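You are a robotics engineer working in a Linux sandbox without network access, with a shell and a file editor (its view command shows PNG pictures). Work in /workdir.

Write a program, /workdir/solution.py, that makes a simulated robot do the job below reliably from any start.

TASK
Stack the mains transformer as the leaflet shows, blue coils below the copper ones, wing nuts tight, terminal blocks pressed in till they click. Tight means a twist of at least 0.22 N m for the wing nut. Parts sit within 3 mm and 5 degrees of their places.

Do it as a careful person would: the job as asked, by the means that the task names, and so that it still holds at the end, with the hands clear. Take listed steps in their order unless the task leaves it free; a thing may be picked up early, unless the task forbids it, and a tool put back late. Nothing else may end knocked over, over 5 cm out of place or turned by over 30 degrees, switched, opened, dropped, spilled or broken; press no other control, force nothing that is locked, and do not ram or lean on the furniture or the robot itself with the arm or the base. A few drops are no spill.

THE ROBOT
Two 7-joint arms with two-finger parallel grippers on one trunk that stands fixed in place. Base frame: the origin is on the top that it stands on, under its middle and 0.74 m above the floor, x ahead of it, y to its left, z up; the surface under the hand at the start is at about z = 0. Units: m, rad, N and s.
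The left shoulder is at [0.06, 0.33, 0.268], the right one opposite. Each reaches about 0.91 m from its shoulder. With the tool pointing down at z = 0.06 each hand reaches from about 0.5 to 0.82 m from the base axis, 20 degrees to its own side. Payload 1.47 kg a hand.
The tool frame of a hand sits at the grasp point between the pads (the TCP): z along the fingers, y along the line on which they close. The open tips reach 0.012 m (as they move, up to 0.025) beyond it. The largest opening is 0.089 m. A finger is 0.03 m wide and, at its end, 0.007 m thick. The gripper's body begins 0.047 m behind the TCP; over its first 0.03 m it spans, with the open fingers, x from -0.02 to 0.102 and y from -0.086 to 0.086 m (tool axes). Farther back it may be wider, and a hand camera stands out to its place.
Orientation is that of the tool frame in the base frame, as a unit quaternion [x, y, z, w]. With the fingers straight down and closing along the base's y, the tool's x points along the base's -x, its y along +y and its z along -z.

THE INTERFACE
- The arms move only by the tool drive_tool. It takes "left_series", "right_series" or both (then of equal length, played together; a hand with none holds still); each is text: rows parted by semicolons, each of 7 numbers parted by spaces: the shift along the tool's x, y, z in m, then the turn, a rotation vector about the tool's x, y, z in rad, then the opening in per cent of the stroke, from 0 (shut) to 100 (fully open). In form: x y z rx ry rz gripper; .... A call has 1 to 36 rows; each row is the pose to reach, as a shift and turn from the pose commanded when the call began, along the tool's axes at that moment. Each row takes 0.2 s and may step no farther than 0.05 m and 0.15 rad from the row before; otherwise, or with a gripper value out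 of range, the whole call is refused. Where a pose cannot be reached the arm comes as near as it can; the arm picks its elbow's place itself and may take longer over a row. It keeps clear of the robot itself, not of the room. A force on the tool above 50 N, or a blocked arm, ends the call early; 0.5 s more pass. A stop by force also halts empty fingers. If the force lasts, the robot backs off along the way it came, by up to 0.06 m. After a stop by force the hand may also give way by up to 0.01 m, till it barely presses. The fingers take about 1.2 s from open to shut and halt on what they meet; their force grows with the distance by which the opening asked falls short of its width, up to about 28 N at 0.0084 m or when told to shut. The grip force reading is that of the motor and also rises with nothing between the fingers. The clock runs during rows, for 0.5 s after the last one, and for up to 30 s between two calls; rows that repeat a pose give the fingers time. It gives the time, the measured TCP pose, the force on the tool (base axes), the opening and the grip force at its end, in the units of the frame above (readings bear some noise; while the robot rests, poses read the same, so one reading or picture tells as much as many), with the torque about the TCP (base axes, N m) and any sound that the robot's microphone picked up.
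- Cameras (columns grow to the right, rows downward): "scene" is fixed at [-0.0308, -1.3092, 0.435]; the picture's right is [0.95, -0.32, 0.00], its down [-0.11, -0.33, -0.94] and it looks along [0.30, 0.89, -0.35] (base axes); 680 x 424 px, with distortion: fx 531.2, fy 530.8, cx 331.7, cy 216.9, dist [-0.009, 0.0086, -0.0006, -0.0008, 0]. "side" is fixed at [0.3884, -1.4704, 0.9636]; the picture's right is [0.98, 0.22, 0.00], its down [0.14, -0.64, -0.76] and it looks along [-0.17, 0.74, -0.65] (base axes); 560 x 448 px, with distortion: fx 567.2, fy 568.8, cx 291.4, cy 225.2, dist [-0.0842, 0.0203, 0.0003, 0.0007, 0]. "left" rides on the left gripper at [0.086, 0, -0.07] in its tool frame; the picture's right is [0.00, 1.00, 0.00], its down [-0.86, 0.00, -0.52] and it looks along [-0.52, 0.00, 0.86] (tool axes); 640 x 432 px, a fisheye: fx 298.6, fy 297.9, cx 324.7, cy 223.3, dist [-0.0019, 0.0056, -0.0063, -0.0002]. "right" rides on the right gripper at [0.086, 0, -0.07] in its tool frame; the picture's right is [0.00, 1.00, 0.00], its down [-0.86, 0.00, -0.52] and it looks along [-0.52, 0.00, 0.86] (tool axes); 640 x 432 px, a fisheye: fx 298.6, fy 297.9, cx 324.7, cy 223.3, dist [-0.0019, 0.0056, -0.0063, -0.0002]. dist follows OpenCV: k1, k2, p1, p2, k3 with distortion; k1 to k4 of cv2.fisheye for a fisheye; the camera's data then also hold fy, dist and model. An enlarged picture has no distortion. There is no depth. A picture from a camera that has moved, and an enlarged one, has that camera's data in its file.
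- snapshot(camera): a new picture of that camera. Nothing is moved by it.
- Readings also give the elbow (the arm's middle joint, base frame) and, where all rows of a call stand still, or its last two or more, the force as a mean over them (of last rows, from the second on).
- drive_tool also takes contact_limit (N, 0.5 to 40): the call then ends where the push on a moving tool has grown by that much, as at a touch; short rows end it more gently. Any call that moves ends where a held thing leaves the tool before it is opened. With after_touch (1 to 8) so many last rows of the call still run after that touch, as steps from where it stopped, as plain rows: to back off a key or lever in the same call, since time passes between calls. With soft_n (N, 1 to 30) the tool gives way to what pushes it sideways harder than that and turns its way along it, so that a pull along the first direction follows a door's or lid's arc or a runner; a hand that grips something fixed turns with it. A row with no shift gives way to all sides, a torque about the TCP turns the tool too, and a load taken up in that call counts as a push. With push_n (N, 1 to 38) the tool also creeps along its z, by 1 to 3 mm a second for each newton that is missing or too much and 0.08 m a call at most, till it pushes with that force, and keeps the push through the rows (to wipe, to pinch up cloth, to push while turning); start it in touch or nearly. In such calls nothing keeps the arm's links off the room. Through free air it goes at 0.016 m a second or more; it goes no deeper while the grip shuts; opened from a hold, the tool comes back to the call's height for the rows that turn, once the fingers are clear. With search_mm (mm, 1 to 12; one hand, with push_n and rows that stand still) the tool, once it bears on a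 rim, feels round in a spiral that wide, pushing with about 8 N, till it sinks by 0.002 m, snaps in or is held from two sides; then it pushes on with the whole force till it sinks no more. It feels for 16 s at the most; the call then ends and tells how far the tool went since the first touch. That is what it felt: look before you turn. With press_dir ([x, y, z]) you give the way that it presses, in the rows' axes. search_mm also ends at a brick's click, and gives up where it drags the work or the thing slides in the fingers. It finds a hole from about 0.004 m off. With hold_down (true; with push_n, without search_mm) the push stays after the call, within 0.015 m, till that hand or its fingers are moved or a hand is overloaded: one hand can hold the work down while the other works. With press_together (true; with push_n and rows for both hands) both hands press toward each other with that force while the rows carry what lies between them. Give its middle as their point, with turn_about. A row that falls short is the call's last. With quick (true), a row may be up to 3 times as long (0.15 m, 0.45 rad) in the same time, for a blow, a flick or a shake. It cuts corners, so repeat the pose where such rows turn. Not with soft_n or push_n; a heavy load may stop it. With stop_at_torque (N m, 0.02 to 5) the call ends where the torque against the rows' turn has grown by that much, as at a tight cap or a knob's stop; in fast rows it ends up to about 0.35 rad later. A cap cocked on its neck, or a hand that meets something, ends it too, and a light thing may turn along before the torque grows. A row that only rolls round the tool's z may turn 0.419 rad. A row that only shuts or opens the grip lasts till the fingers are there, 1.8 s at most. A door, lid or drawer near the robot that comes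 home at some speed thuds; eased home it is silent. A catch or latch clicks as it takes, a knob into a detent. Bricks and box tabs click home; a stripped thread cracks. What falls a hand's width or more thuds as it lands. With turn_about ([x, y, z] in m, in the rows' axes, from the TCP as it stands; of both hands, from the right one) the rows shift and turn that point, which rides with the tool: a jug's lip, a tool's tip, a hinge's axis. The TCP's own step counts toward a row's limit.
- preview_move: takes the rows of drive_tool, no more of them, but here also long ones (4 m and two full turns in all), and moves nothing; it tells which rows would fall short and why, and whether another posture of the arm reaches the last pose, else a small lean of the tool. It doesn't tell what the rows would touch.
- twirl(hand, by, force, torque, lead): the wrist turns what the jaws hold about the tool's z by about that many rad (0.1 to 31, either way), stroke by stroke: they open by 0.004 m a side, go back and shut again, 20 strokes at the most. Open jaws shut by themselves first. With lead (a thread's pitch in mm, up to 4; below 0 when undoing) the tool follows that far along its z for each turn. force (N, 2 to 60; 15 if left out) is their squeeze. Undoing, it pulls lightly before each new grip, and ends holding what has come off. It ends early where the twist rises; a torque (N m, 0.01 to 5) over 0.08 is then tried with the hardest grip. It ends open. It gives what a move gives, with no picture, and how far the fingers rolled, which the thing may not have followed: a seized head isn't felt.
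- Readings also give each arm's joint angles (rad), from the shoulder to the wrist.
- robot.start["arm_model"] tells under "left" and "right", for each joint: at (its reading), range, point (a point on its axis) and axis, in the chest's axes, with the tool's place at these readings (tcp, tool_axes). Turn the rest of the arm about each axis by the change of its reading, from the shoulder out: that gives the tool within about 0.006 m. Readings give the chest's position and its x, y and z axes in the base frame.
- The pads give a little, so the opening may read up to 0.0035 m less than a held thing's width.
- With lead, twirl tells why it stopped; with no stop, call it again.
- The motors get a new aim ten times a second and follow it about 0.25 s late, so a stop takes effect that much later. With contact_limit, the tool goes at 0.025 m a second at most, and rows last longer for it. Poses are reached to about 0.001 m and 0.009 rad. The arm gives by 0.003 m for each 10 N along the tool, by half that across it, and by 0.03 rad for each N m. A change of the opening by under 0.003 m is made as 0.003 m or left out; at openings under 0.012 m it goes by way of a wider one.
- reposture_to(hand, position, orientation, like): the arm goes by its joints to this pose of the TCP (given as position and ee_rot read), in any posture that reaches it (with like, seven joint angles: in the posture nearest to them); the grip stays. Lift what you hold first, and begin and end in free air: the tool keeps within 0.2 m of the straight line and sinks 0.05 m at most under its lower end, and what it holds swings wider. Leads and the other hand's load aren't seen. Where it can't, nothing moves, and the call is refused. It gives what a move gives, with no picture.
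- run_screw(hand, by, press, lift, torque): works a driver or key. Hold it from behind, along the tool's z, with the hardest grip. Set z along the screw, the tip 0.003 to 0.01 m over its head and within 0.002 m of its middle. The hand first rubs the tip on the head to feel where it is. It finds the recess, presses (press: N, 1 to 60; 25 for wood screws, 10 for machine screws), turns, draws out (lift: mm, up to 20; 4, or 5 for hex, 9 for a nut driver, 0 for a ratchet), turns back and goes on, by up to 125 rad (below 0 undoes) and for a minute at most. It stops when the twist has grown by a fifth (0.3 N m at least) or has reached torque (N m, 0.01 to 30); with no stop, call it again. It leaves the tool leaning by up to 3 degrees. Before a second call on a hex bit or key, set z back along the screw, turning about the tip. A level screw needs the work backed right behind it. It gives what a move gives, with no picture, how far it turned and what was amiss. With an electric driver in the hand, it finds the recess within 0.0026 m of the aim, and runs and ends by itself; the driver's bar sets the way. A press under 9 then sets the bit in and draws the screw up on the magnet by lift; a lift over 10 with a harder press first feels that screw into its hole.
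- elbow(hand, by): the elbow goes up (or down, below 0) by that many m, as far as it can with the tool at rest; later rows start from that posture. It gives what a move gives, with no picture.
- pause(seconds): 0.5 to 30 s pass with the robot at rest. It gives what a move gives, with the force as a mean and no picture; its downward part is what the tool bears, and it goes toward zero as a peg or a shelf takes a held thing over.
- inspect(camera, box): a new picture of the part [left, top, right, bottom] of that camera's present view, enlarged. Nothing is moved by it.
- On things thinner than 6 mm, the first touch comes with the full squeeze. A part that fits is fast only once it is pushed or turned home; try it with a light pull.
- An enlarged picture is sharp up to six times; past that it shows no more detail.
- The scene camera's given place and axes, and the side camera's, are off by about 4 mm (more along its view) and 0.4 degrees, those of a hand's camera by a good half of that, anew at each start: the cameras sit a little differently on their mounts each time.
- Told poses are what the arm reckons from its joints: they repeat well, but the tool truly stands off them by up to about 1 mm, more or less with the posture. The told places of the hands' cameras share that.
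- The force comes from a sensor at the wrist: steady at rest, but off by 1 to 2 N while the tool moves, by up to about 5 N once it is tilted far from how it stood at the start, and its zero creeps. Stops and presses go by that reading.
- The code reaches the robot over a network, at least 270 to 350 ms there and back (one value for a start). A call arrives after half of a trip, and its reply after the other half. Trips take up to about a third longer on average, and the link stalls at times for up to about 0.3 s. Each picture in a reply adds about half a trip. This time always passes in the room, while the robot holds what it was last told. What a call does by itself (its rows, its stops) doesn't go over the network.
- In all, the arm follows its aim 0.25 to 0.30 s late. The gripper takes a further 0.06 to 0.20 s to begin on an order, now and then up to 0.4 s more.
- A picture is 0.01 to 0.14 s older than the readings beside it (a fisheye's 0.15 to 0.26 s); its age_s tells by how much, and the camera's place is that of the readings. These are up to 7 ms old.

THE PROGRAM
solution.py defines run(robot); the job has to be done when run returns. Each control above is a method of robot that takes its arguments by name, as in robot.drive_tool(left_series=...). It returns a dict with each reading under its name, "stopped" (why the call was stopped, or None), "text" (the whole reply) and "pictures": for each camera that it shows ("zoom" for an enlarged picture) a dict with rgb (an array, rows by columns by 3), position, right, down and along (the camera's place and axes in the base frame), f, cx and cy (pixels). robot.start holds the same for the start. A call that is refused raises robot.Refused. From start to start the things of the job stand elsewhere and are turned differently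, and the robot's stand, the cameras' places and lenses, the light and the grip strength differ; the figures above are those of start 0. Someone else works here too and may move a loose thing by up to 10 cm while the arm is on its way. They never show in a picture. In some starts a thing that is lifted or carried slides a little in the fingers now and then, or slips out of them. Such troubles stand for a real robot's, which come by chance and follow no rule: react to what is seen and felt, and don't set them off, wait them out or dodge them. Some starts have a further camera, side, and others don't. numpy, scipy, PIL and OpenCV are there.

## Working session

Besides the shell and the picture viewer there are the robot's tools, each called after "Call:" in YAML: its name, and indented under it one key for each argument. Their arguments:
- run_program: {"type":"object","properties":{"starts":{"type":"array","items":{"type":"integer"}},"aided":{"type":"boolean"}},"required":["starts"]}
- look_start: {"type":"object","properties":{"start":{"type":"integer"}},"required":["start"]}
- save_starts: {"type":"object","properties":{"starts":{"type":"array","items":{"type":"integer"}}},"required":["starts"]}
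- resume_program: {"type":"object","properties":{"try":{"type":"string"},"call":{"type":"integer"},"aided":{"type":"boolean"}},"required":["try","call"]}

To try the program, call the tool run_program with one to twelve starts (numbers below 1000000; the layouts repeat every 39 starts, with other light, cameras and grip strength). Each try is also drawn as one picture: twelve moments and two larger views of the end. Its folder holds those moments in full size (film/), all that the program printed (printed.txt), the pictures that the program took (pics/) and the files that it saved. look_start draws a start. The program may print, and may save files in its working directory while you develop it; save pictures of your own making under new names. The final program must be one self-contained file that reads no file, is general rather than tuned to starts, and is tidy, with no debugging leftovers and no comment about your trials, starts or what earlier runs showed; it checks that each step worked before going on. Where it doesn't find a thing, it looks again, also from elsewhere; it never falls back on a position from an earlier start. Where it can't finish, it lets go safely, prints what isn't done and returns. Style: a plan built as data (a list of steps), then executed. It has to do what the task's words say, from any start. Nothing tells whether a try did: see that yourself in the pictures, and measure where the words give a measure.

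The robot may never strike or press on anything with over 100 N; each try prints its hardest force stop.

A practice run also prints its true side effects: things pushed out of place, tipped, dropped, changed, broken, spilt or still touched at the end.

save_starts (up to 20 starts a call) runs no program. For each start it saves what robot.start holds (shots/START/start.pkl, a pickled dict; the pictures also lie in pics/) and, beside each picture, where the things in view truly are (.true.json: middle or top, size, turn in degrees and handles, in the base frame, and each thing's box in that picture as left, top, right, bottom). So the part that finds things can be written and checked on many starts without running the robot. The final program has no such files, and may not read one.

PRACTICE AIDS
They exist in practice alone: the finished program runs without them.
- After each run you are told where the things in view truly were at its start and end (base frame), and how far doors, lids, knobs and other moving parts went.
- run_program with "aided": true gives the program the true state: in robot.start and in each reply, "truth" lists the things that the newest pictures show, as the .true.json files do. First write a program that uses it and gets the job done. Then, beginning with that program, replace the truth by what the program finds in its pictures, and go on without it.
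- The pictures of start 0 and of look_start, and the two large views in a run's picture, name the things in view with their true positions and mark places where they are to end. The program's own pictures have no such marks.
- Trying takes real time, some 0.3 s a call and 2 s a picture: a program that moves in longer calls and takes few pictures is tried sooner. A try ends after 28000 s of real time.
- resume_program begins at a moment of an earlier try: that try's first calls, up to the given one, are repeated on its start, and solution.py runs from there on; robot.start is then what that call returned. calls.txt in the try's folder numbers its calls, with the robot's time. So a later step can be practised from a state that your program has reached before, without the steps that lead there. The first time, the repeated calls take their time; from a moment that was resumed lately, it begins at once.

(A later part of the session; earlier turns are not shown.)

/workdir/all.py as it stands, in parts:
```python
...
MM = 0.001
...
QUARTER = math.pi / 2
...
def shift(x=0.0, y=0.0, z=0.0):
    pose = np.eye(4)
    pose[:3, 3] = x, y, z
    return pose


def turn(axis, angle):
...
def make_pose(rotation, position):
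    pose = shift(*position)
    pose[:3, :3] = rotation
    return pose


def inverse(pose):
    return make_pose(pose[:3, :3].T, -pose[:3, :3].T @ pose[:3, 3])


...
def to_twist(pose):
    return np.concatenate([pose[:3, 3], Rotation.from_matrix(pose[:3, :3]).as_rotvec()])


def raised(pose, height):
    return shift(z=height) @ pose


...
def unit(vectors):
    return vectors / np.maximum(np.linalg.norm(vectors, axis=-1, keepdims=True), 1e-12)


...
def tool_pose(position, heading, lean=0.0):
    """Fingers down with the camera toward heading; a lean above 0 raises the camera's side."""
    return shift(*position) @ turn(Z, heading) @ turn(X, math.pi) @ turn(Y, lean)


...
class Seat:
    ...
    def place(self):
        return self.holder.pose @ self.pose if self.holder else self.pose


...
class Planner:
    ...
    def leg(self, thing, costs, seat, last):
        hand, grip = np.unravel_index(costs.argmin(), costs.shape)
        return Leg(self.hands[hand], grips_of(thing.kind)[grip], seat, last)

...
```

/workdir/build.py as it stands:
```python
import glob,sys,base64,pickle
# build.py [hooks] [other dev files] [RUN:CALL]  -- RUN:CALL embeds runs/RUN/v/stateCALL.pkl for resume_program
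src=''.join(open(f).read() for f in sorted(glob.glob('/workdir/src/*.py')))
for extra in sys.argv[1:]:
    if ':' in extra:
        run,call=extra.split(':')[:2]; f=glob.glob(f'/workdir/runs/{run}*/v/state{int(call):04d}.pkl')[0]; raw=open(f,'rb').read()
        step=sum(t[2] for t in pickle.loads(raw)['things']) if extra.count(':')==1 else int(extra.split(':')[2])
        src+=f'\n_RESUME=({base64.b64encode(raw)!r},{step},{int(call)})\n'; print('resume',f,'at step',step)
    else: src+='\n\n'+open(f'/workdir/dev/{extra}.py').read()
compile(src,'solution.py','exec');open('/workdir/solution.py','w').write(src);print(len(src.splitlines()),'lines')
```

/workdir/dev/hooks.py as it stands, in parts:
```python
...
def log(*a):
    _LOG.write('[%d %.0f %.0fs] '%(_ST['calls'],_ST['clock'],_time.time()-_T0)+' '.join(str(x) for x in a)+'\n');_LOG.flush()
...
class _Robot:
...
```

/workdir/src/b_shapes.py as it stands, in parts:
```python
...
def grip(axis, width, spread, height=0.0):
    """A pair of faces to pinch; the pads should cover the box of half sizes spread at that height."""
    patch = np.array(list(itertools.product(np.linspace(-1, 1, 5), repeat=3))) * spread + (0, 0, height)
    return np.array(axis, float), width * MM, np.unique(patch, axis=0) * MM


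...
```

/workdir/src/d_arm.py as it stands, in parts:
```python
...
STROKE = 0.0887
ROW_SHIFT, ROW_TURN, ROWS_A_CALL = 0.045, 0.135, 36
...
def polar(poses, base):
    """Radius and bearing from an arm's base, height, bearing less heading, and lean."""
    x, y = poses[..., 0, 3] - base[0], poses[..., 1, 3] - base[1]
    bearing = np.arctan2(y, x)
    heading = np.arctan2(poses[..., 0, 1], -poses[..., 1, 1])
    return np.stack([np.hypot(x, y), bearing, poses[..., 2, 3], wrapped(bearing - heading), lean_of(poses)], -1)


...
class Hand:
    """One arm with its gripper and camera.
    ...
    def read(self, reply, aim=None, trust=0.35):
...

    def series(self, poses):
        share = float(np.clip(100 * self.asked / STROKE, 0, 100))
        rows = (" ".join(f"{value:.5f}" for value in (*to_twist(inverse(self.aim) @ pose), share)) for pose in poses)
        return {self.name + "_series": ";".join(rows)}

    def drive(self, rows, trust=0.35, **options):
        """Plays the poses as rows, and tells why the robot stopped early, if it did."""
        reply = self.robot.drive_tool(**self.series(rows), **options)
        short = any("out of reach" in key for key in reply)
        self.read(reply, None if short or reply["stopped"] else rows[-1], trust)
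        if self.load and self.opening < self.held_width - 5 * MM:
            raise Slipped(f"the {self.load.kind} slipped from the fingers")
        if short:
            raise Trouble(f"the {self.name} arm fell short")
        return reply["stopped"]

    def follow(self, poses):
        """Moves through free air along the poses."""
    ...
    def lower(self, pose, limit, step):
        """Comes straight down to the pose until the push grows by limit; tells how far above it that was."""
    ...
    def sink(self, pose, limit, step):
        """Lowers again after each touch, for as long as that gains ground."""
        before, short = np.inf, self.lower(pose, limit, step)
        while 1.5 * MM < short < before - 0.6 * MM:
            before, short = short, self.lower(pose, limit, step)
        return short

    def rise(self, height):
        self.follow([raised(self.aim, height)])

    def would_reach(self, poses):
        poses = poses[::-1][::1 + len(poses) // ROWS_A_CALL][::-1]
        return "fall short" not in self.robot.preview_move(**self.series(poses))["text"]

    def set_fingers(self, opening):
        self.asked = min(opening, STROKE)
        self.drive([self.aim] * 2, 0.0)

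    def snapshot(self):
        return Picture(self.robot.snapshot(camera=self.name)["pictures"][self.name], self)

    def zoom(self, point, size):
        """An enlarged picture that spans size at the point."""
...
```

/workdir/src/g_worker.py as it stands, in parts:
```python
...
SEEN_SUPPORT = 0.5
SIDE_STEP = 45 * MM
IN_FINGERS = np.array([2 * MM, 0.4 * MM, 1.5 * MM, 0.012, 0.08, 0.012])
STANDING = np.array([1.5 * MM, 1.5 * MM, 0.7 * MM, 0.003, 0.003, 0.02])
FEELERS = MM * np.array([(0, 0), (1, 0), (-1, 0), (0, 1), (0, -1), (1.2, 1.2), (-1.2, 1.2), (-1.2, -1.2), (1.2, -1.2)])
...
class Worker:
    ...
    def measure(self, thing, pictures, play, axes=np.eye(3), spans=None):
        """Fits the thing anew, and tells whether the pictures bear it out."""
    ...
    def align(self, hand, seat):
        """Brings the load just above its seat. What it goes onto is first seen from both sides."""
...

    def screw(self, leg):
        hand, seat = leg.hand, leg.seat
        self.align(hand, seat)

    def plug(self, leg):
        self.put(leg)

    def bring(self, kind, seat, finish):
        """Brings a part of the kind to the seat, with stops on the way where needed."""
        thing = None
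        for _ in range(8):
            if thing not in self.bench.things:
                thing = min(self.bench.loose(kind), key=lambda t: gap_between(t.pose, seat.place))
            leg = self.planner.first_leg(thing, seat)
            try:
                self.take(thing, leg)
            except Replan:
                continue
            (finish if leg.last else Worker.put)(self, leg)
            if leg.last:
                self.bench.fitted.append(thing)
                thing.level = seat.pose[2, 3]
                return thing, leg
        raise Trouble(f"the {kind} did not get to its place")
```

Call:
resume_program:
  try: "016_start1"
  call: 396
  aided: true

```text
start 1: the program ran to its end; ended at 858 s after 52 calls; force stops 0; side effects: tx nut1 is still touched; picture: runs/018_start1/film.png
truly, at the start (base frame, m): transformer core middle [0.382, -0.173, 0.075], turned -160.0 degrees; iron yoke middle [0.438, 0.223, 0.012], turned -134.0 degrees; clamp bar middle [0.215, -0.109, 0.016], turned -106.0 degrees; fibre spacer middle [0.371, 0.069, 0.02], turned -116.0 degrees; primary coil middle [0.208, 0.094, 0.014], turned 59.0 degrees; fibre spacer middle [0.333, -0.006, 0.02], turned -116.0 degrees; secondary coil middle [0.561, -0.399, 0.014], turned 38.0 degrees; stud sleeve middle [0.375, -0.37, 0.057], turned -92.0 degrees; steel washer middle [0.245, -0.365, 0.02], turned -92.0 degrees; fibre spacer middle [0.446, 0.032, 0.02], turned -116.0 degrees; primary coil middle [0.229, 0.246, 0.014], turned -28.0 degrees; fibre spacer middle [0.409, -0.043, 0.02], turned -116.0 degrees; secondary coil middle [0.147, -0.559, 0.014], turned 138.0 degrees; stud sleeve middle [0.37, -0.49, 0.057], turned -92.0 degrees;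 steel washer middle [0.24, -0.485, 0.02], turned -92.0 degrees; wing nut middle [0.161, -0.481, 0.008], turned -95.0 degrees
truly, at the end (base frame, m): transformer core middle [0.382, -0.173, 0.075], turned -160.0 degrees; iron yoke middle [0.382, -0.173, 0.116], turned -160.0 degrees; clamp bar middle [0.382, -0.174, 0.132], turned 20.0 degrees; fibre spacer middle [0.346, -0.186, 0.071], turned -160.0 degrees; primary coil middle [0.417, -0.161, 0.054], turned 20.0 degrees; fibre spacer middle [0.346, -0.186, 0.037], turned 110.0 degrees; secondary coil middle [0.417, -0.16, 0.088], turned 110.0 degrees; stud sleeve middle [0.458, -0.146, 0.081], turned -50.0 degrees; steel washer middle [0.458, -0.146, 0.137], turned -56.0 degrees; fibre spacer middle [0.418, -0.161, 0.071], turned -160.0 degrees; primary coil middle [0.346, -0.186, 0.054], turned -70.0 degrees; fibre spacer middle [0.418, -0.16, 0.037], turned -160.0 degrees; secondary coil middle [0.345, -0.186, 0.088], turned -161.0 degrees; stud sleeve middle [0.306, -0.201, 0.081], turned -47.0 degrees; steel washer middle [0.305, -0.2, 0.137], turned -43.0 degrees; wing nut middle [0.161, -0.481, 0.008], turned -95.0 degrees
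resumed with ['arm_model', 'chest axes', 'chest position', 'clock', 'pictures', 'stopped', 'text', 'truth'] []
```

```bash
cd /workdir && cut -c1-170 runs/018_start1/log.txt | grep -v "^ " | head -n 70
```

```text
[398 0 6s] LEG nut (370.3 -557.5 8.0 y35.3 t0.0) right w39 (376.2 -565.9 29.7 h-55 l-30) -> (480.0 -417.4 20.8 h90 l60) stop cost 5.0 4.8s
[400 783 8s]    . drive r 19  (376.9 -565.6 98.9 h-55 l-30) op 51.2 g0 F [0.4, 0.4, 0.7] Tz 0.06 q3 0.5 q7 0.3  
[401 783 9s]   measure#1 nut True s0.55 (369.8 -555.6 8.0 y36.1 t0.0) moved [-0.48  1.89  0.  ] 0.8deg
[402 785 9s]    . drive r 2  (375.5 -563.7 74.6 h-54 l-30) op 51.2 g0 F [0.3, 0.7, 0.6] Tz 0.06 q3 0.5 q7 0.3  
[403 789 10s]    . drive r 15 {'contact_limit': 3} (376.1 -563.8 34.0 h-54 l-30) op 51.2 g0 F [0.5, 0.6, 0.5] Tz 0.07 q3 0.5 q7 0.3  
[404 791 11s]    . drive r 6 {'contact_limit': 2} (376.1 -563.9 30.1 h-54 l-30) op 51.2 g0 F [0.4, 0.7, 0.5] Tz 0.07 q3 0.5 q7 0.3  
[405 793 11s]    . drive r 2  (376.0 -563.8 30.0 h-54 l-30) op 38.7 g23 F [0.5, 0.8, 0.8] Tz 0.08 q3 0.5 q7 0.3  
[406 794 12s]    . drive r 2  (376.0 -563.9 69.8 h-54 l-30) op 38.7 g24 F [0.3, 0.6, 0.4] Tz 0.06 q3 0.5 q7 0.3  
[406 794 12s]  > put
[408 802 14s]    . drive r 36  (476.0 -427.5 147.7 h82 l55) op 38.7 g24 F [0.0, 1.6, 0.9] Tz -0.05 q3 0.3 q7 -2.4  
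[409 804 15s]    . drive r 6  (479.4 -417.0 55.5 h90 l60) op 38.7 g23 F [0.5, 1.3, 0.0] Tz 0.05 q3 0.3 q7 -2.6  
[410 804 16s]   measure#2 nut True s0.82 (479.5 -395.1 44.3 y179.7 t0.1) moved [ 0.   -0.07 -0.93] 0.2deg
[412 807 17s]    . drive r 4  (479.8 -417.3 26.8 h90 l60) op 38.7 g23 F [0.3, 1.1, 0.0] Tz 0.03 q3 0.3 q7 -2.6  
[413 807 17s]   measure#3 nut True s0.76 (479.7 -395.3 15.2 y179.8 t0.1) moved [-0.07  0.08 -0.39] 0.2deg
[414 810 18s]    . drive r 8 {'contact_limit': 3} (479.7 -418.0 25.3 h90 l60) op 38.7 g23 F [0.3, 1.0, 0.9] Tz 0.05 q3 0.3 q7 -2.6 stopped in row 6 (right): contact's lin
[415 811 18s]    . drive r 2  (479.7 -417.8 25.3 h90 l60) op 44.5 g0 F [0.5, 1.2, 0.3] Tz 0.05 q3 0.3 q7 -2.6  
[416 812 19s]    . drive r 2  (479.8 -417.3 60.0 h90 l60) op 44.5 g0 F [0.5, 1.3, 0.3] Tz 0.06 q3 0.3 q7 -2.6  
[416 812 19s] LEG nut (480.0 -395.7 10.5 y180.0 t0.0) right w39 (480.0 -395.7 34.5 h-90 l-0) -> (458.0 -147.0 184.3 h109 l-0) last cost 0.2 0.1s
[417 812 20s]   preview: right hand would fall short: row 28, 29 (row 28: joint 2, 7 at its end (1 is at the shoulder); short by 0.0 m and 0.908 rad; another posture of t
[418 812 21s]   preview: right hand would fall short: row 28, 29 (row 28: joint 2, 7 at its end (1 is at the shoulder); short by 0.003 m and 0.908 rad; another posture of
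[419 812 22s]   preview: right hand would fall short: row 28, 29 (row 28: joint 2, 7 at its end (1 is at the shoulder); short by 0.007 m and 0.925 rad; another posture of
[420 812 23s]   preview: right hand would fall short: row 28, 29 (row 28: joint 2, 7 at its end (1 is at the shoulder); short by 0.004 m and 0.89 rad; another posture of 
[421 812 25s]   preview: right hand would fall short: row 11, 12, 13, 14, 15, 16, 17, 18, 19, 20, 21, 22, 23, 24, 25, 26, 27, 28, 29 (row 11: the arm would meet the robot
[422 812 25s]   preview: right hand would fall short: row 15, 28, 29 (row 15: the arm would meet the robot's body; short by 0.004 m and 0.017 rad; another posture of the 
[422 812 25s]  > straighten
[424 818 26s]    . drive r 13  (471.8 -416.2 400.5 h90 l0) op 50.5 g0 F [0.1, 0.1, 0.6] Tz -0.01 q3 0.4 q7 -1.9  
[425 822 27s]    . repos r  {'hand': 'right'} (470.9 -415.2 399.7 h-12 l-0) op 50.5 g0 F [0.0, 0.1, 0.9] Tz -0.01 q3 0.0 q7 0.0  
[427 826 28s]    . drive r 15  (480.8 -395.5 105.2 h-90 l-0) op 50.5 g0 F [0.1, 0.0, 0.7] Tz -0.01 q3 0.1 q7 1.4  
[428 826 29s]   measure#4 nut True s0.63 (479.0 -394.3 10.5 y-179.5 t0.0) moved [-0.95  1.44 -0.  ] 0.5deg
[429 828 29s]    . drive r 2  (480.0 -394.2 79.2 h-89 l-0) op 50.5 g0 F [0.1, 0.1, 0.7] Tz 0.0 q3 0.1 q7 1.4  
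[430 832 30s]    . drive r 15 {'contact_limit': 3} (479.6 -394.8 38.7 h-89 l-0) op 50.5 g0 F [0.1, 0.1, 0.8] Tz 0.0 q3 0.1 q7 1.4  
[431 834 30s]    . drive r 6 {'contact_limit': 2} (479.4 -394.7 33.9 h-89 l-0) op 50.5 g0 F [0.2, 0.0, 0.7] Tz 0.0 q3 0.1 q7 1.4  
[432 835 31s]    . drive r 2  (479.5 -394.7 34.1 h-89 l-0) op 38.7 g24 F [0.1, 0.0, 0.8] Tz 0.0 q3 0.1 q7 1.4  
[433 837 31s]    . drive r 2  (479.4 -394.7 74.4 h-89 l-0) op 38.7 g24 F [0.2, -0.2, 0.2] Tz -0.01 q3 0.1 q7 1.4  
[434 837 32s]   preview: right hand would fall short: row 24, 25, 26, 27 (row 24: joint 7 at its end (1 is at the shoulder); short by 0.002 m and 1.03 rad; another postur
[434 837 32s]  > straighten
[436 840 33s]    . drive r 11  (474.9 -392.9 399.4 h-89 l-0) op 38.7 g24 F [0.2, 0.0, 0.6] Tz -0.01 q3 0.1 q7 1.4  
[437 843 34s]    . repos r  {'hand': 'right'} (475.0 -393.5 399.5 h-9 l-0) op 38.7 g24 F [0.1, -0.1, 0.7] Tz 0.0 q3 0.0 q7 0.0  
[439 850 36s]    . drive r 29  (510.2 -159.6 229.8 h109 l0) op 38.7 g24 F [0.1, 0.0, 0.5] Tz 0.0 q3 0.2 q7 -1.5  
[442 853 38s]    . drive r 7  (425.5 -190.9 228.8 h110 l0) op 38.7 g24 F [-0.1, 0.1, 0.4] Tz 0.0 q3 0.2 q7 -1.6  
[443 853 39s]   measure#5 core True s0.77 (382.3 -173.3 0.2 y19.6 t0.2) moved [0.68 0.78 0.21] 0.2deg
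[444 853 40s]   measure#6 nut True s0.67 (426.4 -192.1 204.3 y19.8 t0.7) moved [ 0.74 -0.91 -0.89] 0.6deg
[446 857 41s]    . drive r 5  (456.8 -144.6 190.1 h110 l-1) op 38.7 g24 F [-0.1, -0.1, 0.5] Tz 0.0 q3 0.2 q7 -1.5  
[447 857 42s]   measure#7 nut True s0.65 (457.7 -146.5 165.1 y19.6 t0.4) moved [-0.07 -0.38 -0.55] 0.6deg
[448 857 44s]   measure#8 core True s0.76 (382.2 -173.2 -0.1 y19.6 t0.1) moved [-0.18  0.13 -0.08] 0.1deg
[448 857 44s] END
```

```bash
cd /workdir && python3 - <<'E'
p='src/d_arm.py';s=open(p).read()
old=s[s.index("    def series(self, poses):"):s.index("    def drive(self")]
new='''    def series(self, poses):
        share = float(np.clip(100 * self.asked / STROKE, 0, 100))
        rows = np.array([to_twist(inverse(self.aim) @ pose) for pose in poses])
        for before, row in zip(rows, rows[1:]):
            if np.linalg.norm(row[3:] - before[3:]) > math.pi:
                row[3:] -= 2 * math.pi * unit(row[3:])
        return {self.name + "_series": ";".join(" ".join(f"{v:.5f}" for v in (*row, share)) for row in rows)}

'''
s=s.replace(old,new)
open(p,'w').write(s)
E
cat > dev/x3.py <<'E'
def run(robot):
    robot=_Robot(robot);robot.start=dict(robot.start,pictures={'right':robot.snapshot(camera='right')['pictures']['right']})
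    h=Hand(robot,'right');h.asked=0
    top=tool_pose(h.pose[:3,3]+(0.8*MM,0.5*MM,0),math.radians(109.6))
    h.lower(raised(top,-9*MM),3,1*MM)
    def pic(n):
        z=h.zoom(h.pose[:3,3]-(0,0,0.03),0.07);cv2.imwrite(f'z{n}.png',z.data['rgb'][...,::-1])
    pic(0)
    for k in range(5):
        base=raised(top,h.pose[2,3]-top[2,3])
        h.aim=base if k else h.aim
        r=robot.drive_tool(**h.series([base@turn(Z,math.pi*i/8) for i in range(1,9)]),push_n=4,stop_at_torque=0.15)
        h.read(r);
        if k==0: log(r['text'])
        h.asked=0.047;h.drive([h.aim]*2)
        if k in(0,4): pic(k+1)
        back=raised(top,h.pose[2,3]-top[2,3]);end=h.aim
        a=to_twist(inverse(back)@end)[5]%(2*math.pi)
        h.drive([back@turn(Z,a*(1-i/24)) for i in range(1,25)]+[back])
        h.set_fingers(0)
E
python3 build.py hooks x3
```

```text
1651 lines
```

Call:
resume_program:
  try: "018_start1"
  call: 448

```text
start 1: the program ran to its end; ended at 929 s after 25 calls; force stops 0; side effects: tx nut1 is still touched; picture: runs/019_start1/film.png
truly, at the start (base frame, m): transformer core middle [0.382, -0.173, 0.075], turned -160.0 degrees; iron yoke middle [0.438, 0.223, 0.012], turned -134.0 degrees; clamp bar middle [0.215, -0.109, 0.016], turned -106.0 degrees; fibre spacer middle [0.371, 0.069, 0.02], turned -116.0 degrees; primary coil middle [0.208, 0.094, 0.014], turned 59.0 degrees; fibre spacer middle [0.333, -0.006, 0.02], turned -116.0 degrees; secondary coil middle [0.561, -0.399, 0.014], turned 38.0 degrees; stud sleeve middle [0.375, -0.37, 0.057], turned -92.0 degrees; steel washer middle [0.245, -0.365, 0.02], turned -92.0 degrees; fibre spacer middle [0.446, 0.032, 0.02], turned -116.0 degrees; primary coil middle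 [0.229, 0.246, 0.014], turned -28.0 degrees; fibre spacer middle [0.409, -0.043, 0.02], turned -116.0 degrees; secondary coil middle [0.147, -0.559, 0.014], turned 138.0 degrees; stud sleeve middle [0.37, -0.49, 0.057], turned -92.0 degrees; steel washer middle [0.24, -0.485, 0.02], turned -92.0 degrees; wing nut middle [0.161, -0.481, 0.008], turned -95.0 degrees
truly, at the end (base frame, m): transformer core middle [0.381, -0.171, 0.075], turned -159.0 degrees; iron yoke middle [0.382, -0.171, 0.116], turned -158.0 degrees; clamp bar middle [0.382, -0.172, 0.132], turned 21.0 degrees; fibre spacer middle [0.347, -0.185, 0.071], turned -159.0 degrees; primary coil middle [0.417, -0.158, 0.054], turned 21.0 degrees; fibre spacer middle [0.346, -0.185, 0.037], turned 111.0 degrees; secondary coil middle [0.417, -0.157, 0.088], turned 111.0 degrees; stud sleeve middle [0.458, -0.143, 0.081], turned -48.0 degrees; steel washer middle [0.457, -0.143, 0.137], turned -55.0 degrees; fibre spacer middle [0.418, -0.158, 0.071], turned -159.0 degrees; primary coil middle [0.346, -0.185, 0.054], turned -69.0 degrees; fibre spacer middle [0.417, -0.157, 0.037], turned -159.0 degrees; secondary coil middle [0.345, -0.185, 0.088], turned -159.0 degrees; stud sleeve middle [0.307, -0.2, 0.081], turned -46.0 degrees; steel washer middle [0.306, -0.2, 0.137], turned -42.0 degrees; wing nut middle [0.161, -0.481, 0.008], turned -95.0 degrees
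```

```bash
cd /workdir && cut -c1-300 runs/019_start1/log.txt | head -n 60; ls runs/019_start1
```

```text
[2 862 33s]    . drive r 10 {'contact_limit': 3} (457.8 -144.4 182.8 h110 l-0) op 38.7 g24 F [0.3, -0.3, 1.1] Tz 0.0 q3 0.2 q7 -1.5 stopped in row 10 (right): contact's line, as far along as the tool got 
[4 865 40s]    . drive r 8 {'push_n': 4, 'stop_at_torque': 0.15} (458.0 -146.3 179.9 h-71 l0) op 38.7 g24 F [-2.1, -5.5, 5.9] Tz 0.03 q3 0.3 q7 1.7  
[4 865 40s] clock: 864.8
left_position: [0.1828, 0.6472, 0.3595]
left_ee_rot: [0.824, 0.566, 0.001, -0.002]
left_ft_force: [-0.6, 0.8, 0.5]
left_wrist_torque: [-0.1, -0.09, -0.02]
left_opening: 0.0355
left_gripper_force: 0.1
left_joint angles: [0.122, -0.862, -0.798, 2.059, -0.588, 1.733, 0.63]
left_elbow: [-0.1331, 0.3909, 0.486]
right_position: [0.458, -0.1463, 0.1799]
right_ee_rot: [0.814, -0.581, 0.001, 0.0]
right_ft_force: [-2.1, -5.5, 5.9]
right_wrist_torque: [-0.15, 0.11, 0.03]
right_opening: 0.0387
right_gripper_force: 24.0
right_joint angles: [0.12, -0.049, 0.309, 2.239, 0.016, 0.949, 1.662]
right_elbow: [0.0939, -0.3102, 0.563]
right joints allow a turn about the tool's z of: [1.396, -4.712]
chest position: [-0.0001, -0.0, 0.2678]
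chest axes: [[1.0, 0.0, 0.0001], [0.0, 1.0, 0.0], [-0.0001, 0.0, 1.0]]
[5 867 43s]    . drive r 2  (457.9 -146.4 179.9 h-71 l0) op 47.5 g0 F [0.2, 0.2, 0.9] Tz -0.01 q3 0.3 q7 1.7  
[7 873 45s]    . drive r 25  (457.5 -142.3 177.9 h110 l0) op 47.5 g0 F [0.3, 0.1, 0.7] Tz 0.0 q3 0.2 q7 -1.5  
[8 875 47s]    . drive r 2  (456.8 -142.5 178.0 h110 l0) op 38.7 g23 F [-2.9, -0.6, 1.6] Tz -0.01 q3 0.2 q7 -1.5  
[9 878 56s]    . drive r 8 {'push_n': 4, 'stop_at_torque': 0.15} (458.5 -147.3 177.4 h-70 l1) op 38.7 g24 F [-0.8, -9.1, 5.7] Tz 0.02 q3 0.3 q7 1.7  
[10 881 59s]    . drive r 2  (458.8 -148.8 176.9 h-71 l1) op 47.5 g0 F [0.0, 0.1, 0.4] Tz 0.0 q3 0.3 q7 1.7  
[11 887 60s]    . drive r 25  (456.3 -139.4 175.0 h110 l1) op 47.5 g0 F [0.3, 0.0, 0.5] Tz 0.0 q3 0.2 q7 -1.5  
[12 889 63s]    . drive r 2  (455.7 -139.5 175.9 h110 l1) op 38.7 g23 F [-3.1, -2.7, 2.0] Tz 0.01 q3 0.2 q7 -1.5  
[13 893 72s]    . drive r 8 {'push_n': 4, 'stop_at_torque': 0.15} (457.2 -143.0 175.2 h-70 l-0) op 38.7 g24 F [-1.7, -9.7, 7.0] Tz 0.06 q3 0.3 q7 1.6  
[14 895 75s]    . drive r 2  (458.8 -147.5 174.1 h-71 l-0) op 47.3 g0 F [0.3, 0.0, 0.4] Tz 0.0 q3 0.3 q7 1.7  
[15 901 77s]    . drive r 25  (456.5 -138.6 171.1 h110 l0) op 47.3 g0 F [0.1, -0.1, 0.6] Tz 0.0 q3 0.2 q7 -1.5  
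[16 903 79s]    . drive r 2  (456.0 -138.8 171.2 h110 l0) op 38.7 g24 F [-0.1, -0.2, 1.1] Tz 0.0 q3 0.2 q7 -1.5  
[17 906 86s]    . drive r 8 {'push_n': 4, 'stop_at_torque': 0.15} (457.6 -143.7 170.6 h-70 l-0) op 38.7 g24 F [-0.7, -10.0, 7.4] Tz 0.05 q3 0.3 q7 1.7  
[18 908 88s]    . drive r 2  (458.1 -145.5 170.1 h-71 l-0) op 47.3 g0 F [0.2, 0.1, 0.6] Tz 0.0 q3 0.3 q7 1.7  
[19 914 90s]    . drive r 25  (455.5 -139.1 167.2 h110 l0) op 47.3 g0 F [0.3, -0.1, 0.6] Tz 0.0 q3 0.2 q7 -1.5  
[20 916 91s]    . drive r 2  (455.9 -138.9 167.4 h110 l0) op 38.7 g24 F [0.5, 0.1, 1.0] Tz 0.0 q3 0.2 q7 -1.5  
[21 918 96s]    . drive r 8 {'push_n': 4, 'stop_at_torque': 0.15} (457.6 -143.2 166.8 h-70 l0) op 38.7 g24 F [0.7, -9.3, 6.6] Tz 0.03 q3 0.3 q7 1.7  
[22 921 99s]    . drive r 2  (458.0 -145.2 166.4 h-71 l0) op 47.3 g0 F [0.2, 0.0, 0.5] Tz 0.0 q3 0.3 q7 1.7  
[24 927 101s]    . drive r 25  (455.1 -139.0 163.8 h110 l0) op 47.3 g0 F [0.2, -0.1, 0.7] Tz 0.0 q3 0.2 q7 -1.5  
[25 929 102s]    . drive r 2  (455.8 -138.5 164.2 h110 l0) op 38.7 g24 F [2.5, 0.8, 1.0] Tz 0.01 q3 0.2 q7 -1.5  
calls.txt
film
film.png
log.txt
pics
printed.txt
solution.py
v
z0.png
z1.png
z5.png
```

```bash
cd /workdir && python3 -c "
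import cv2,numpy as np
cv2.imwrite('pics/m1.png',np.hstack([cv2.resize(cv2.imread(f'runs/019_start1/z{i}.png'),(480,480)) for i in (0,1,5)]))"
```

```text
(no output)
```

View /workdir/pics/m1.png

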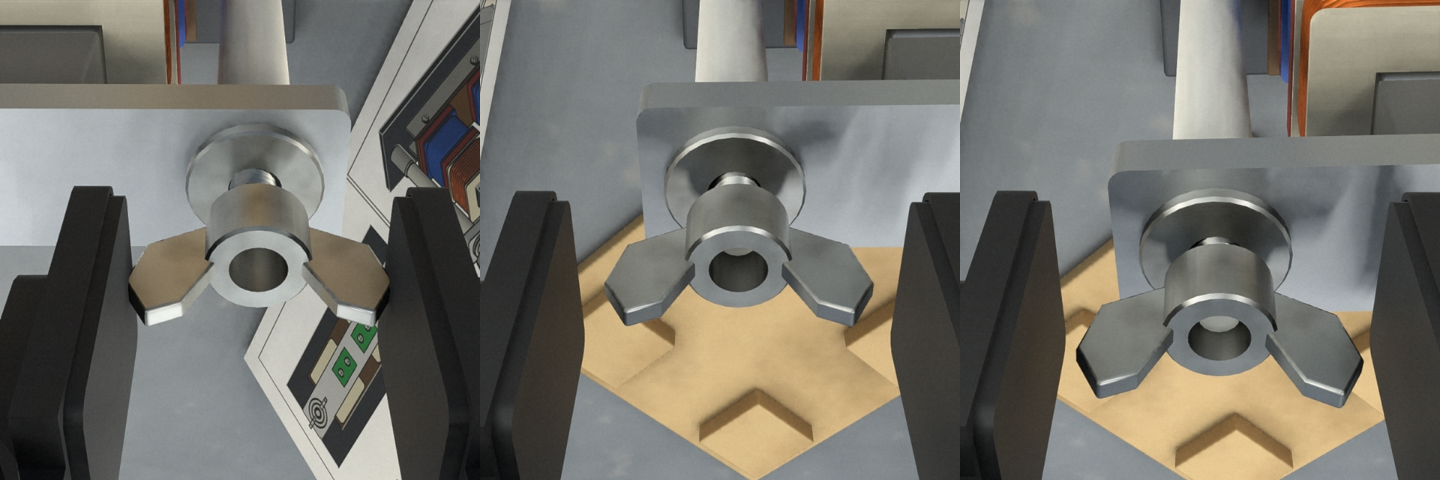

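```bash
cd /workdir && python3 - <<'E'
p='src/d_arm.py';s=open(p).read()
s=s.replace('''self.read(reply, None if short or reply["stopped"] else rows[-1], trust)''','''self.read(reply, None if short or reply["stopped"] or "push_n" in options else rows[-1], trust)''')
s=s.replace('''    def would_reach(self''','''    def roll(self, axis, angle, step, descent=0.0, **options):
        """Turns clockwise about the upright through the point axis, sinking by descent."""
        shares = np.linspace(0, 1, 1 + min(math.ceil(abs(angle) / step), ROWS_A_CALL))[1:]
        return self.drive([shift(*axis[:2], -descent * share) @ turn(Z, -angle * share) @ shift(*-axis[:2]) @ self.aim
                           for share in shares], **options)

    def would_reach(self''')
open(p,'w').write(s)
p='src/g_worker.py';s=open(p).read()
old=s[s.index("    def screw(self, leg):"):s.index("    def plug(self")]
new='''    def screw(self, leg):
        """Sets the nut on its stud and runs it down by half turns until it is tight."""
        hand, nut, seat = leg.hand, leg.hand.load, leg.seat
        twist = polar(seat.place @ inverse(hand.in_hand), hand.arm.base)[3]
        seat = replace(seat, pose=seat.pose @ turn(Z, twist + QUARTER))
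        self.align(hand, seat)
        hand.sink(raised(seat.place, -4 * MM) @ inverse(hand.in_hand), 3, 1 * MM)
        axis, heading = seat.place[:3, 3], math.atan2(hand.pose[0, 1], -hand.pose[1, 1])
        hand.roll(axis, math.pi, 0.4, push_n=4, stop_at_torque=0.15)
        hand.load = None
        height = nut.pose[2, 3]
        for stroke in range(26):
            force = hand.force
            hand.set_fingers(leg.grip.width + 9 * MM)
            axis = axis + 0.1 * MM * (force - hand.force)
            hand.follow([tool_pose((*axis[:2], height + NUT_BELOW_TCP), heading + back) for back in (-QUARTER, 0)])
            nut.pose = make_pose(seat.place[:3, :3], (*axis[:2], height))
            self.measure(nut, [hand.zoom(nut.pose[:3, 3], 0.06)], np.array([0.5 * MM, 0.5 * MM, 3 * MM, 0.003, 0.003, 0.1]), spans=(0, 0, 3.6 * MM, 0, 0, 0))
            hand.set_fingers(0)
            if hand.roll(axis, math.pi, 0.13, PITCH / 2, stop_at_torque=0.08):
                break
            height = max(height - PITCH / 2, 148.5 * MM)
        for _ in range(8):
            hand.read(self.robot.pause(seconds=0.5), hand.aim)
            if abs(hand.torque[2]) > 0.3:
                break
            hand.roll(axis, 0.05, 0.02)
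        hand.set_fingers(leg.grip.width + 9 * MM)
        cv2.imwrite("z0.png", hand.zoom(nut.pose[:3, 3], 0.06).data["rgb"][..., ::-1])
        hand.rise(0.05)

'''
s=s.replace(old,new)
s=s.replace("SIDE_STEP = 45 * MM\n","SIDE_STEP = 45 * MM\nPITCH, NUT_BELOW_TCP = 1.25 * MM, 21 * MM\n")
open(p,'w').write(s)
E
python3 build.py hooks x1 018:416
```

```text
resume /workdir/runs/018_start1/v/state0416.pkl at step 14
1668 lines
```

Call:
resume_program:
  try: "018_start1"
  call: 416

```text
start 1: the program ran to its end; ended at 1102 s after 103 calls; force stops 0; side effects: none; picture: runs/020_start1/film.png
truly, at the start (base frame, m): transformer core middle [0.382, -0.173, 0.075], turned -160.0 degrees; iron yoke middle [0.438, 0.223, 0.012], turned -134.0 degrees; clamp bar middle [0.215, -0.109, 0.016], turned -106.0 degrees; fibre spacer middle [0.371, 0.069, 0.02], turned -116.0 degrees; primary coil middle [0.208, 0.094, 0.014], turned 59.0 degrees; fibre spacer middle [0.333, -0.006, 0.02], turned -116.0 degrees; secondary coil middle [0.561, -0.399, 0.014], turned 38.0 degrees; stud sleeve middle [0.375, -0.37, 0.057], turned -92.0 degrees; steel washer middle [0.245, -0.365, 0.02], turned -92.0 degrees; fibre spacer middle [0.446, 0.032, 0.02], turned -116.0 degrees; primary coil middle [0.229, 0.246, 0.014], turned -28.0 degrees; fibre spacer middle [0.409, -0.043, 0.02], turned -116.0 degrees; secondary coil middle [0.147, -0.559, 0.014], turned 138.0 degrees; stud sleeve middle [0.37, -0.49, 0.057], turned -92.0 degrees; steel washer middle [0.24, -0.485, 0.02], turned -92.0 degrees; wing nut middle [0.161, -0.481, 0.008], turned -95.0 degrees
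truly, at the end (base frame, m): transformer core middle [0.381, -0.173, 0.075], turned -160.0 degrees; iron yoke middle [0.382, -0.173, 0.116], turned -160.0 degrees; clamp bar middle [0.382, -0.173, 0.132], turned 20.0 degrees; fibre spacer middle [0.346, -0.186, 0.071], turned -160.0 degrees; primary coil middle [0.417, -0.16, 0.054], turned 20.0 degrees; fibre spacer middle [0.346, -0.186, 0.037], turned 110.0 degrees; secondary coil middle [0.417, -0.16, 0.088], turned 110.0 degrees; stud sleeve middle [0.458, -0.146, 0.081], turned -50.0 degrees; steel washer middle [0.458, -0.146, 0.137], turned -57.0 degrees; fibre spacer middle [0.418, -0.16, 0.071], turned -160.0 degrees; primary coil middle [0.346, -0.186, 0.054], turned -70.0 degrees; fibre spacer middle [0.418, -0.16, 0.037], turned -160.0 degrees; secondary coil middle [0.345, -0.186, 0.088], turned -161.0 degrees; stud sleeve middle [0.306, -0.201, 0.081], turned -47.0 degrees; steel washer middle [0.305, -0.2, 0.137], turned -43.0 degrees; wing nut middle [0.161, -0.481, 0.008], turned -95.0 degrees
resumed with ['arm_model', 'chest axes', 'chest position', 'clock', 'pictures', 'stopped', 'text'] []
```

```bash
cd /workdir && sed -n '/push_n/,$p' runs/020_start1/log.txt | grep -v "op 4[78]" | sed 's/q3.*q7//;s/{.*}//' | cut -c1-150 | head -n 80
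```

```text
[440 860 41s]    . drive r 8  (458.2 -146.4 180.2 h-65 l-1) op 38.7 g24 F [-0.2, 3.0, 2.6] Tz 0.03  1.6  
[443 867 44s]   measure#6 nut True s0.69 (458.1 -146.0 155.4 y25.3 t0.1) moved [ 0.03 -0.27  0.54] 0.5deg
[444 870 46s]    . drive r 2  (458.6 -147.7 174.8 h115 l-0) op 38.7 g24 F [0.2, 0.0, 0.7] Tz 0.0  -1.2  
[445 878 61s]    . drive r 25  (457.2 -144.2 173.9 h-65 l-0) op 38.7 g23 F [-2.2, -0.9, 1.2] Tz 0.03  1.6  
[448 885 65s]   measure#7 nut True s0.68 (458.1 -146.2 154.9 y25.8 t0.1) moved [ 0.28 -0.28  0.66] 1.0deg
[449 888 67s]    . drive r 2  (457.9 -145.6 175.3 h115 l0) op 38.7 g23 F [0.2, 0.0, 0.8] Tz 0.0  -1.2  
[450 897 84s]    . drive r 25  (458.3 -146.0 174.8 h-64 l-0) op 38.7 g23 F [0.0, 0.0, 0.7] Tz 0.02  1.6  
[453 904 88s]   measure#8 nut True s0.68 (458.2 -146.0 154.3 y26.1 t0.1) moved [ 0.4  -0.09  0.65] 1.4deg
[454 907 90s]    . drive r 2  (458.1 -145.8 174.9 h115 l0) op 38.7 g24 F [0.2, 0.0, 1.1] Tz 0.0  -1.2  
[455 915 106s]    . drive r 25  (458.0 -145.8 174.3 h-65 l0) op 38.7 g24 F [0.2, -0.1, 1.0] Tz 0.01  1.6  
[458 923 109s]   measure#9 nut True s0.67 (458.4 -146.1 153.5 y25.8 t0.1) moved [ 0.57 -0.22  0.44] 1.0deg
[459 925 111s]    . drive r 2  (457.8 -145.9 174.6 h115 l-0) op 38.7 g24 F [1.7, 0.7, 1.3] Tz 0.0  -1.2  
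[460 934 127s]    . drive r 25  (457.7 -145.5 174.0 h-65 l0) op 38.7 g24 F [0.1, -0.1, 0.9] Tz 0.04  1.6  
[463 941 131s]   measure#10 nut True s0.65 (458.1 -145.9 152.8 y26.3 t0.1) moved [ 0.33 -0.02  0.37] 1.5deg
[464 944 133s]    . drive r 2  (457.9 -145.6 173.6 h115 l0) op 38.7 g24 F [0.0, -0.2, 1.1] Tz 0.0  -1.3  
[465 954 154s]    . drive r 25  (457.6 -145.7 172.9 h-65 l-0) op 38.7 g24 F [4.1, 2.7, 0.7] Tz 0.02  1.6  
[468 962 158s]   measure#11 nut True s0.67 (458.2 -145.9 152.5 y26.4 t0.1) moved [ 0.04 -0.3   0.7 ] 1.6deg
[469 964 160s]    . drive r 2  (458.2 -146.2 173.2 h115 l-0) op 38.7 g24 F [2.8, -0.1, 0.7] Tz 0.0  -1.1  
[470 972 175s]    . drive r 25  (457.8 -145.3 172.5 h-64 l-0) op 38.7 g24 F [0.5, 0.2, 1.0] Tz 0.01  1.6  
[473 980 178s]   measure#12 nut True s0.67 (458.2 -145.9 151.8 y26.4 t0.1) moved [ 0.03 -0.35  0.6 ] 1.7deg
[474 982 180s]    . drive r 2  (457.9 -145.6 172.0 h115 l-0) op 38.7 g24 F [0.3, 0.0, 1.1] Tz -0.01  -1.2  
[475 991 196s]    . drive r 25  (457.9 -145.9 171.1 h-65 l-0) op 38.7 g24 F [0.2, 0.1, 0.9] Tz 0.02  1.6  
[478 998 200s]   measure#13 nut True s0.66 (458.2 -146.3 151.0 y26.8 t0.1) moved [-0.05 -0.73  0.46] 2.0deg
[479 1001 202s]    . drive r 2  (457.8 -145.7 171.6 h115 l0) op 38.7 g24 F [0.1, 0.1, 1.1] Tz -0.01  -1.2  
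[480 1009 220s]    . drive r 25  (458.2 -146.0 170.8 h-65 l0) op 38.7 g24 F [-4.4, -2.0, 2.9] Tz 0.02  1.6  
[483 1017 225s]   measure#14 nut True s0.67 (458.2 -146.2 150.4 y27.3 t0.1) moved [ 0.42 -0.47  0.5 ] 2.5deg
[484 1019 226s]    . drive r 2  (457.7 -145.5 171.4 h115 l-0) op 38.7 g24 F [0.2, 0.0, 1.2] Tz -0.01  -1.1  
[485 1027 241s]    . drive r 25  (458.2 -146.2 170.6 h-64 l-0) op 38.7 g24 F [-0.1, -0.2, 1.0] Tz 0.0  1.6  
[488 1035 245s]   measure#15 nut True s0.67 (458.1 -146.1 149.8 y27.9 t0.1) moved [ 0.43 -0.3   0.5 ] 3.2deg
[489 1038 247s]    . drive r 2  (457.7 -145.8 170.5 h115 l0) op 38.7 g23 F [0.5, 0.5, 0.8] Tz 0.0  -1.1  
[490 1046 264s]    . drive r 25  (458.0 -145.8 169.4 h-65 l-0) op 38.7 g24 F [0.8, 0.1, 0.7] Tz 0.0  1.6  
[493 1054 268s]   measure#16 nut True s0.66 (458.1 -146.2 149.3 y28.2 t0.1) moved [ 0.33 -0.43  0.65] 3.5deg
[494 1056 270s]    . drive r 2  (458.2 -146.3 170.1 h115 l-0) op 38.7 g23 F [0.3, 0.2, 0.9] Tz -0.02  -1.1  
[495 1065 289s]    . drive r 25  (457.8 -145.2 169.5 h-65 l-0) op 38.7 g23 F [0.6, 0.3, 0.8] Tz 0.01  1.6  
[498 1072 292s]   measure#17 nut True s0.67 (458.1 -146.2 148.6 y28.8 t0.1) moved [ 0.29 -0.42  0.14] 4.0deg
[499 1075 294s]    . drive r 2  (457.8 -145.4 169.3 h115 l-0) op 38.7 g24 F [0.4, 0.1, 1.0] Tz -0.01  -1.1  
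[500 1076 297s]    . drive r 25  (457.9 -145.4 169.3 h105 l0) op 38.7 g23 F [0.5, -0.4, 1.2] Tz -0.01  -0.9 stopped in row 3 (right): the torque grew 
[501 1078 300s]    . pause r   (457.9 -145.4 169.3 h105 l0) op 38.7 g24 F [0.5, -0.3, 0.9] Tz -0.01  -0.9  
[502 1079 303s]    . drive r 3  (457.9 -145.4 169.3 h102 l0) op 38.7 g23 F [0.4, 0.2, 0.7] Tz 0.06  -0.9  
[503 1080 304s]    . pause r   (457.9 -145.4 169.3 h102 l-0) op 38.7 g23 F [0.4, 0.2, 0.9] Tz 0.04  -0.9  
[504 1082 307s]    . drive r 3  (457.9 -145.4 169.3 h99 l0) op 38.7 g24 F [0.4, 0.3, 0.7] Tz 0.1  -0.9  
[505 1083 309s]    . pause r   (457.9 -145.4 169.3 h99 l0) op 38.7 g23 F [0.4, 0.1, 0.9] Tz 0.05  -0.9  
[506 1085 312s]    . drive r 3  (458.0 -145.4 169.3 h96 l-0) op 38.7 g24 F [0.2, -0.2, 1.0] Tz 0.08  -0.8  
[507 1086 315s]    . pause r   (458.0 -145.4 169.3 h96 l-0) op 38.7 g24 F [0.2, 0.1, 1.0] Tz 0.05  -0.8  
[508 1087 318s]    . drive r 3  (458.0 -145.3 169.3 h93 l-0) op 38.7 g23 F [-0.1, 0.0, 0.7] Tz 0.1  -0.8  
[509 1089 320s]    . pause r   (458.0 -145.4 169.3 h93 l-0) op 38.7 g23 F [0.2, 0.0, 0.8] Tz 0.05  -0.8  
[510 1090 322s]    . drive r 3  (458.0 -145.3 169.3 h90 l-0) op 38.7 g24 F [0.4, -0.4, 0.9] Tz 0.13  -0.7  
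[511 1092 325s]    . pause r   (458.0 -145.3 169.3 h90 l0) op 38.7 g24 F [0.2, 0.0, 0.9] Tz 0.06  -0.7  
[512 1093 328s]    . drive r 3  (458.0 -145.3 169.3 h88 l0) op 38.7 g24 F [0.8, 0.0, 0.7] Tz 0.13  -0.7  
[513 1094 330s]    . pause r   (458.0 -145.3 169.3 h88 l0) op 38.7 g24 F [0.3, -0.1, 1.0] Tz 0.07  -0.7  
[514 1096 333s]    . drive r 3  (458.0 -145.3 169.3 h85 l0) op 38.7 g23 F [0.4, -0.2, 0.9] Tz 0.17  -0.7  
[515 1097 335s]    . pause r   (458.0 -145.3 169.3 h84 l0) op 38.7 g24 F [0.3, 0.1, 1.0] Tz 0.08  -0.7  
[516 1098 338s]    . drive r 3  (458.1 -145.0 169.3 h82 l0) op 38.7 g24 F [0.9, 0.2, 0.6] Tz 0.2  -0.6  
[519 1102 341s] END
```

```bash
cd /workdir && grep -A2 -E "^\[(499|516)" runs/020_start1/calls.txt | head; tail -n 12 runs/020_start1/calls.txt | cut -c1-200; cp runs/020_start1/z0.png pics/m1.png
```

```text
508 1087.4 s drive_tool
509 1088.7 s pause
510 1090.1 s drive_tool
511 1091.5 s pause
512 1092.9 s drive_tool
513 1094.2 s pause
514 1095.7 s drive_tool
515 1097.0 s pause
516 1098.4 s drive_tool
517 1100.1 s drive_tool
518 1100.4 s inspect
519 1102.0 s drive_tool
```

View /workdir/pics/m1.png

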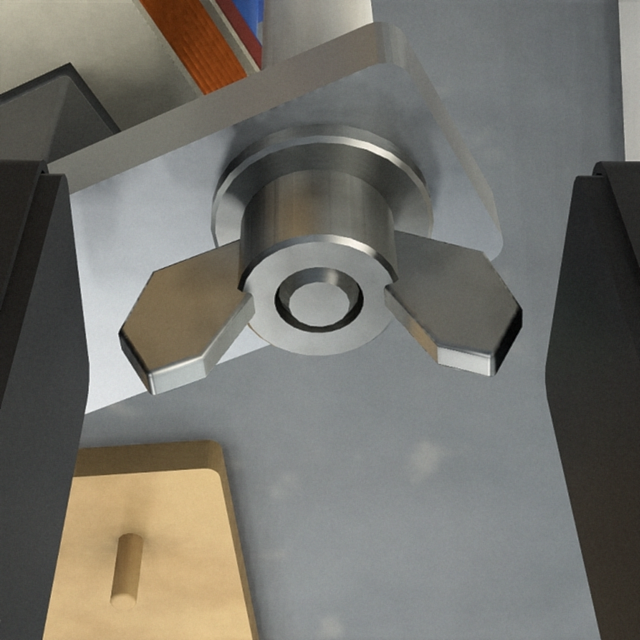

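```bash
cd /workdir && cat > dev/x3.py <<'E'
def run(robot):
    robot=_Robot(robot);robot.start=dict(robot.start,pictures={'right':robot.snapshot(camera='right')['pictures']['right']})
    h=Hand(robot,'right');h.asked=0.047
    axis=np.array([0.4580,-0.1457,0])
    h.follow([tool_pose((*axis[:2],0.1768),math.radians(177))])
    h.set_fingers(0)
    def pic(n):
        z=h.zoom(h.pose[:3,3]-(0,0,0.03),0.07);cv2.imwrite(f'z{n}.png',z.data['rgb'][...,::-1])
    pic(0)
    for k in range(14):
        h.roll(axis,0.1,0.05)
        if k%4==3: h.read(robot.pause(seconds=1.0),h.aim)
    pic(1)
    h.set_fingers(0.047);h.rise(0.04)
E
python3 build.py hooks x3
```

```text
1679 lines
```

Call:
resume_program:
  try: "020_start1"
  call: 517

```text
start 1: the program ran to its end; ended at 1134 s after 24 calls; force stops 0; side effects: none; picture: runs/021_start1/film.png
truly, at the start (base frame, m): transformer core middle [0.382, -0.173, 0.075], turned -160.0 degrees; iron yoke middle [0.438, 0.223, 0.012], turned -134.0 degrees; clamp bar middle [0.215, -0.109, 0.016], turned -106.0 degrees; fibre spacer middle [0.371, 0.069, 0.02], turned -116.0 degrees; primary coil middle [0.208, 0.094, 0.014], turned 59.0 degrees; fibre spacer middle [0.333, -0.006, 0.02], turned -116.0 degrees; secondary coil middle [0.561, -0.399, 0.014], turned 38.0 degrees; stud sleeve middle [0.375, -0.37, 0.057], turned -92.0 degrees; steel washer middle [0.245, -0.365, 0.02], turned -92.0 degrees; fibre spacer middle [0.446, 0.032, 0.02], turned -116.0 degrees; primary coil middle [0.229, 0.246, 0.014], turned -28.0 degrees; fibre spacer middle [0.409, -0.043, 0.02], turned -116.0 degrees; secondary coil middle [0.147, -0.559, 0.014], turned 138.0 degrees; stud sleeve middle [0.37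, -0.49, 0.057], turned -92.0 degrees; steel washer middle [0.24, -0.485, 0.02], turned -92.0 degrees; wing nut middle [0.161, -0.481, 0.008], turned -95.0 degrees
truly, at the end (base frame, m): transformer core middle [0.381, -0.173, 0.075], turned -160.0 degrees; iron yoke middle [0.382, -0.173, 0.116], turned -160.0 degrees; clamp bar middle [0.382, -0.173, 0.132], turned 19.0 degrees; fibre spacer middle [0.346, -0.186, 0.071], turned -160.0 degrees; primary coil middle [0.417, -0.16, 0.054], turned 20.0 degrees; fibre spacer middle [0.346, -0.186, 0.037], turned 110.0 degrees; secondary coil middle [0.417, -0.16, 0.088], turned 110.0 degrees; stud sleeve middle [0.458, -0.146, 0.081], turned -50.0 degrees; steel washer middle [0.458, -0.146, 0.137], turned -57.0 degrees; fibre spacer middle [0.418, -0.16, 0.071], turned -160.0 degrees; primary coil middle [0.346, -0.186, 0.054], turned -70.0 degrees; fibre spacer middle [0.418, -0.16, 0.037], turned -160.0 degrees; secondary coil middle [0.345, -0.186, 0.088], turned -161.0 degrees; stud sleeve middle [0.306, -0.201, 0.081], turned -47.0 degrees; steel washer middle [0.305, -0.2, 0.137], turned -43.0 degrees; wing nut middle [0.161, -0.481, 0.008], turned -95.0 degrees
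```

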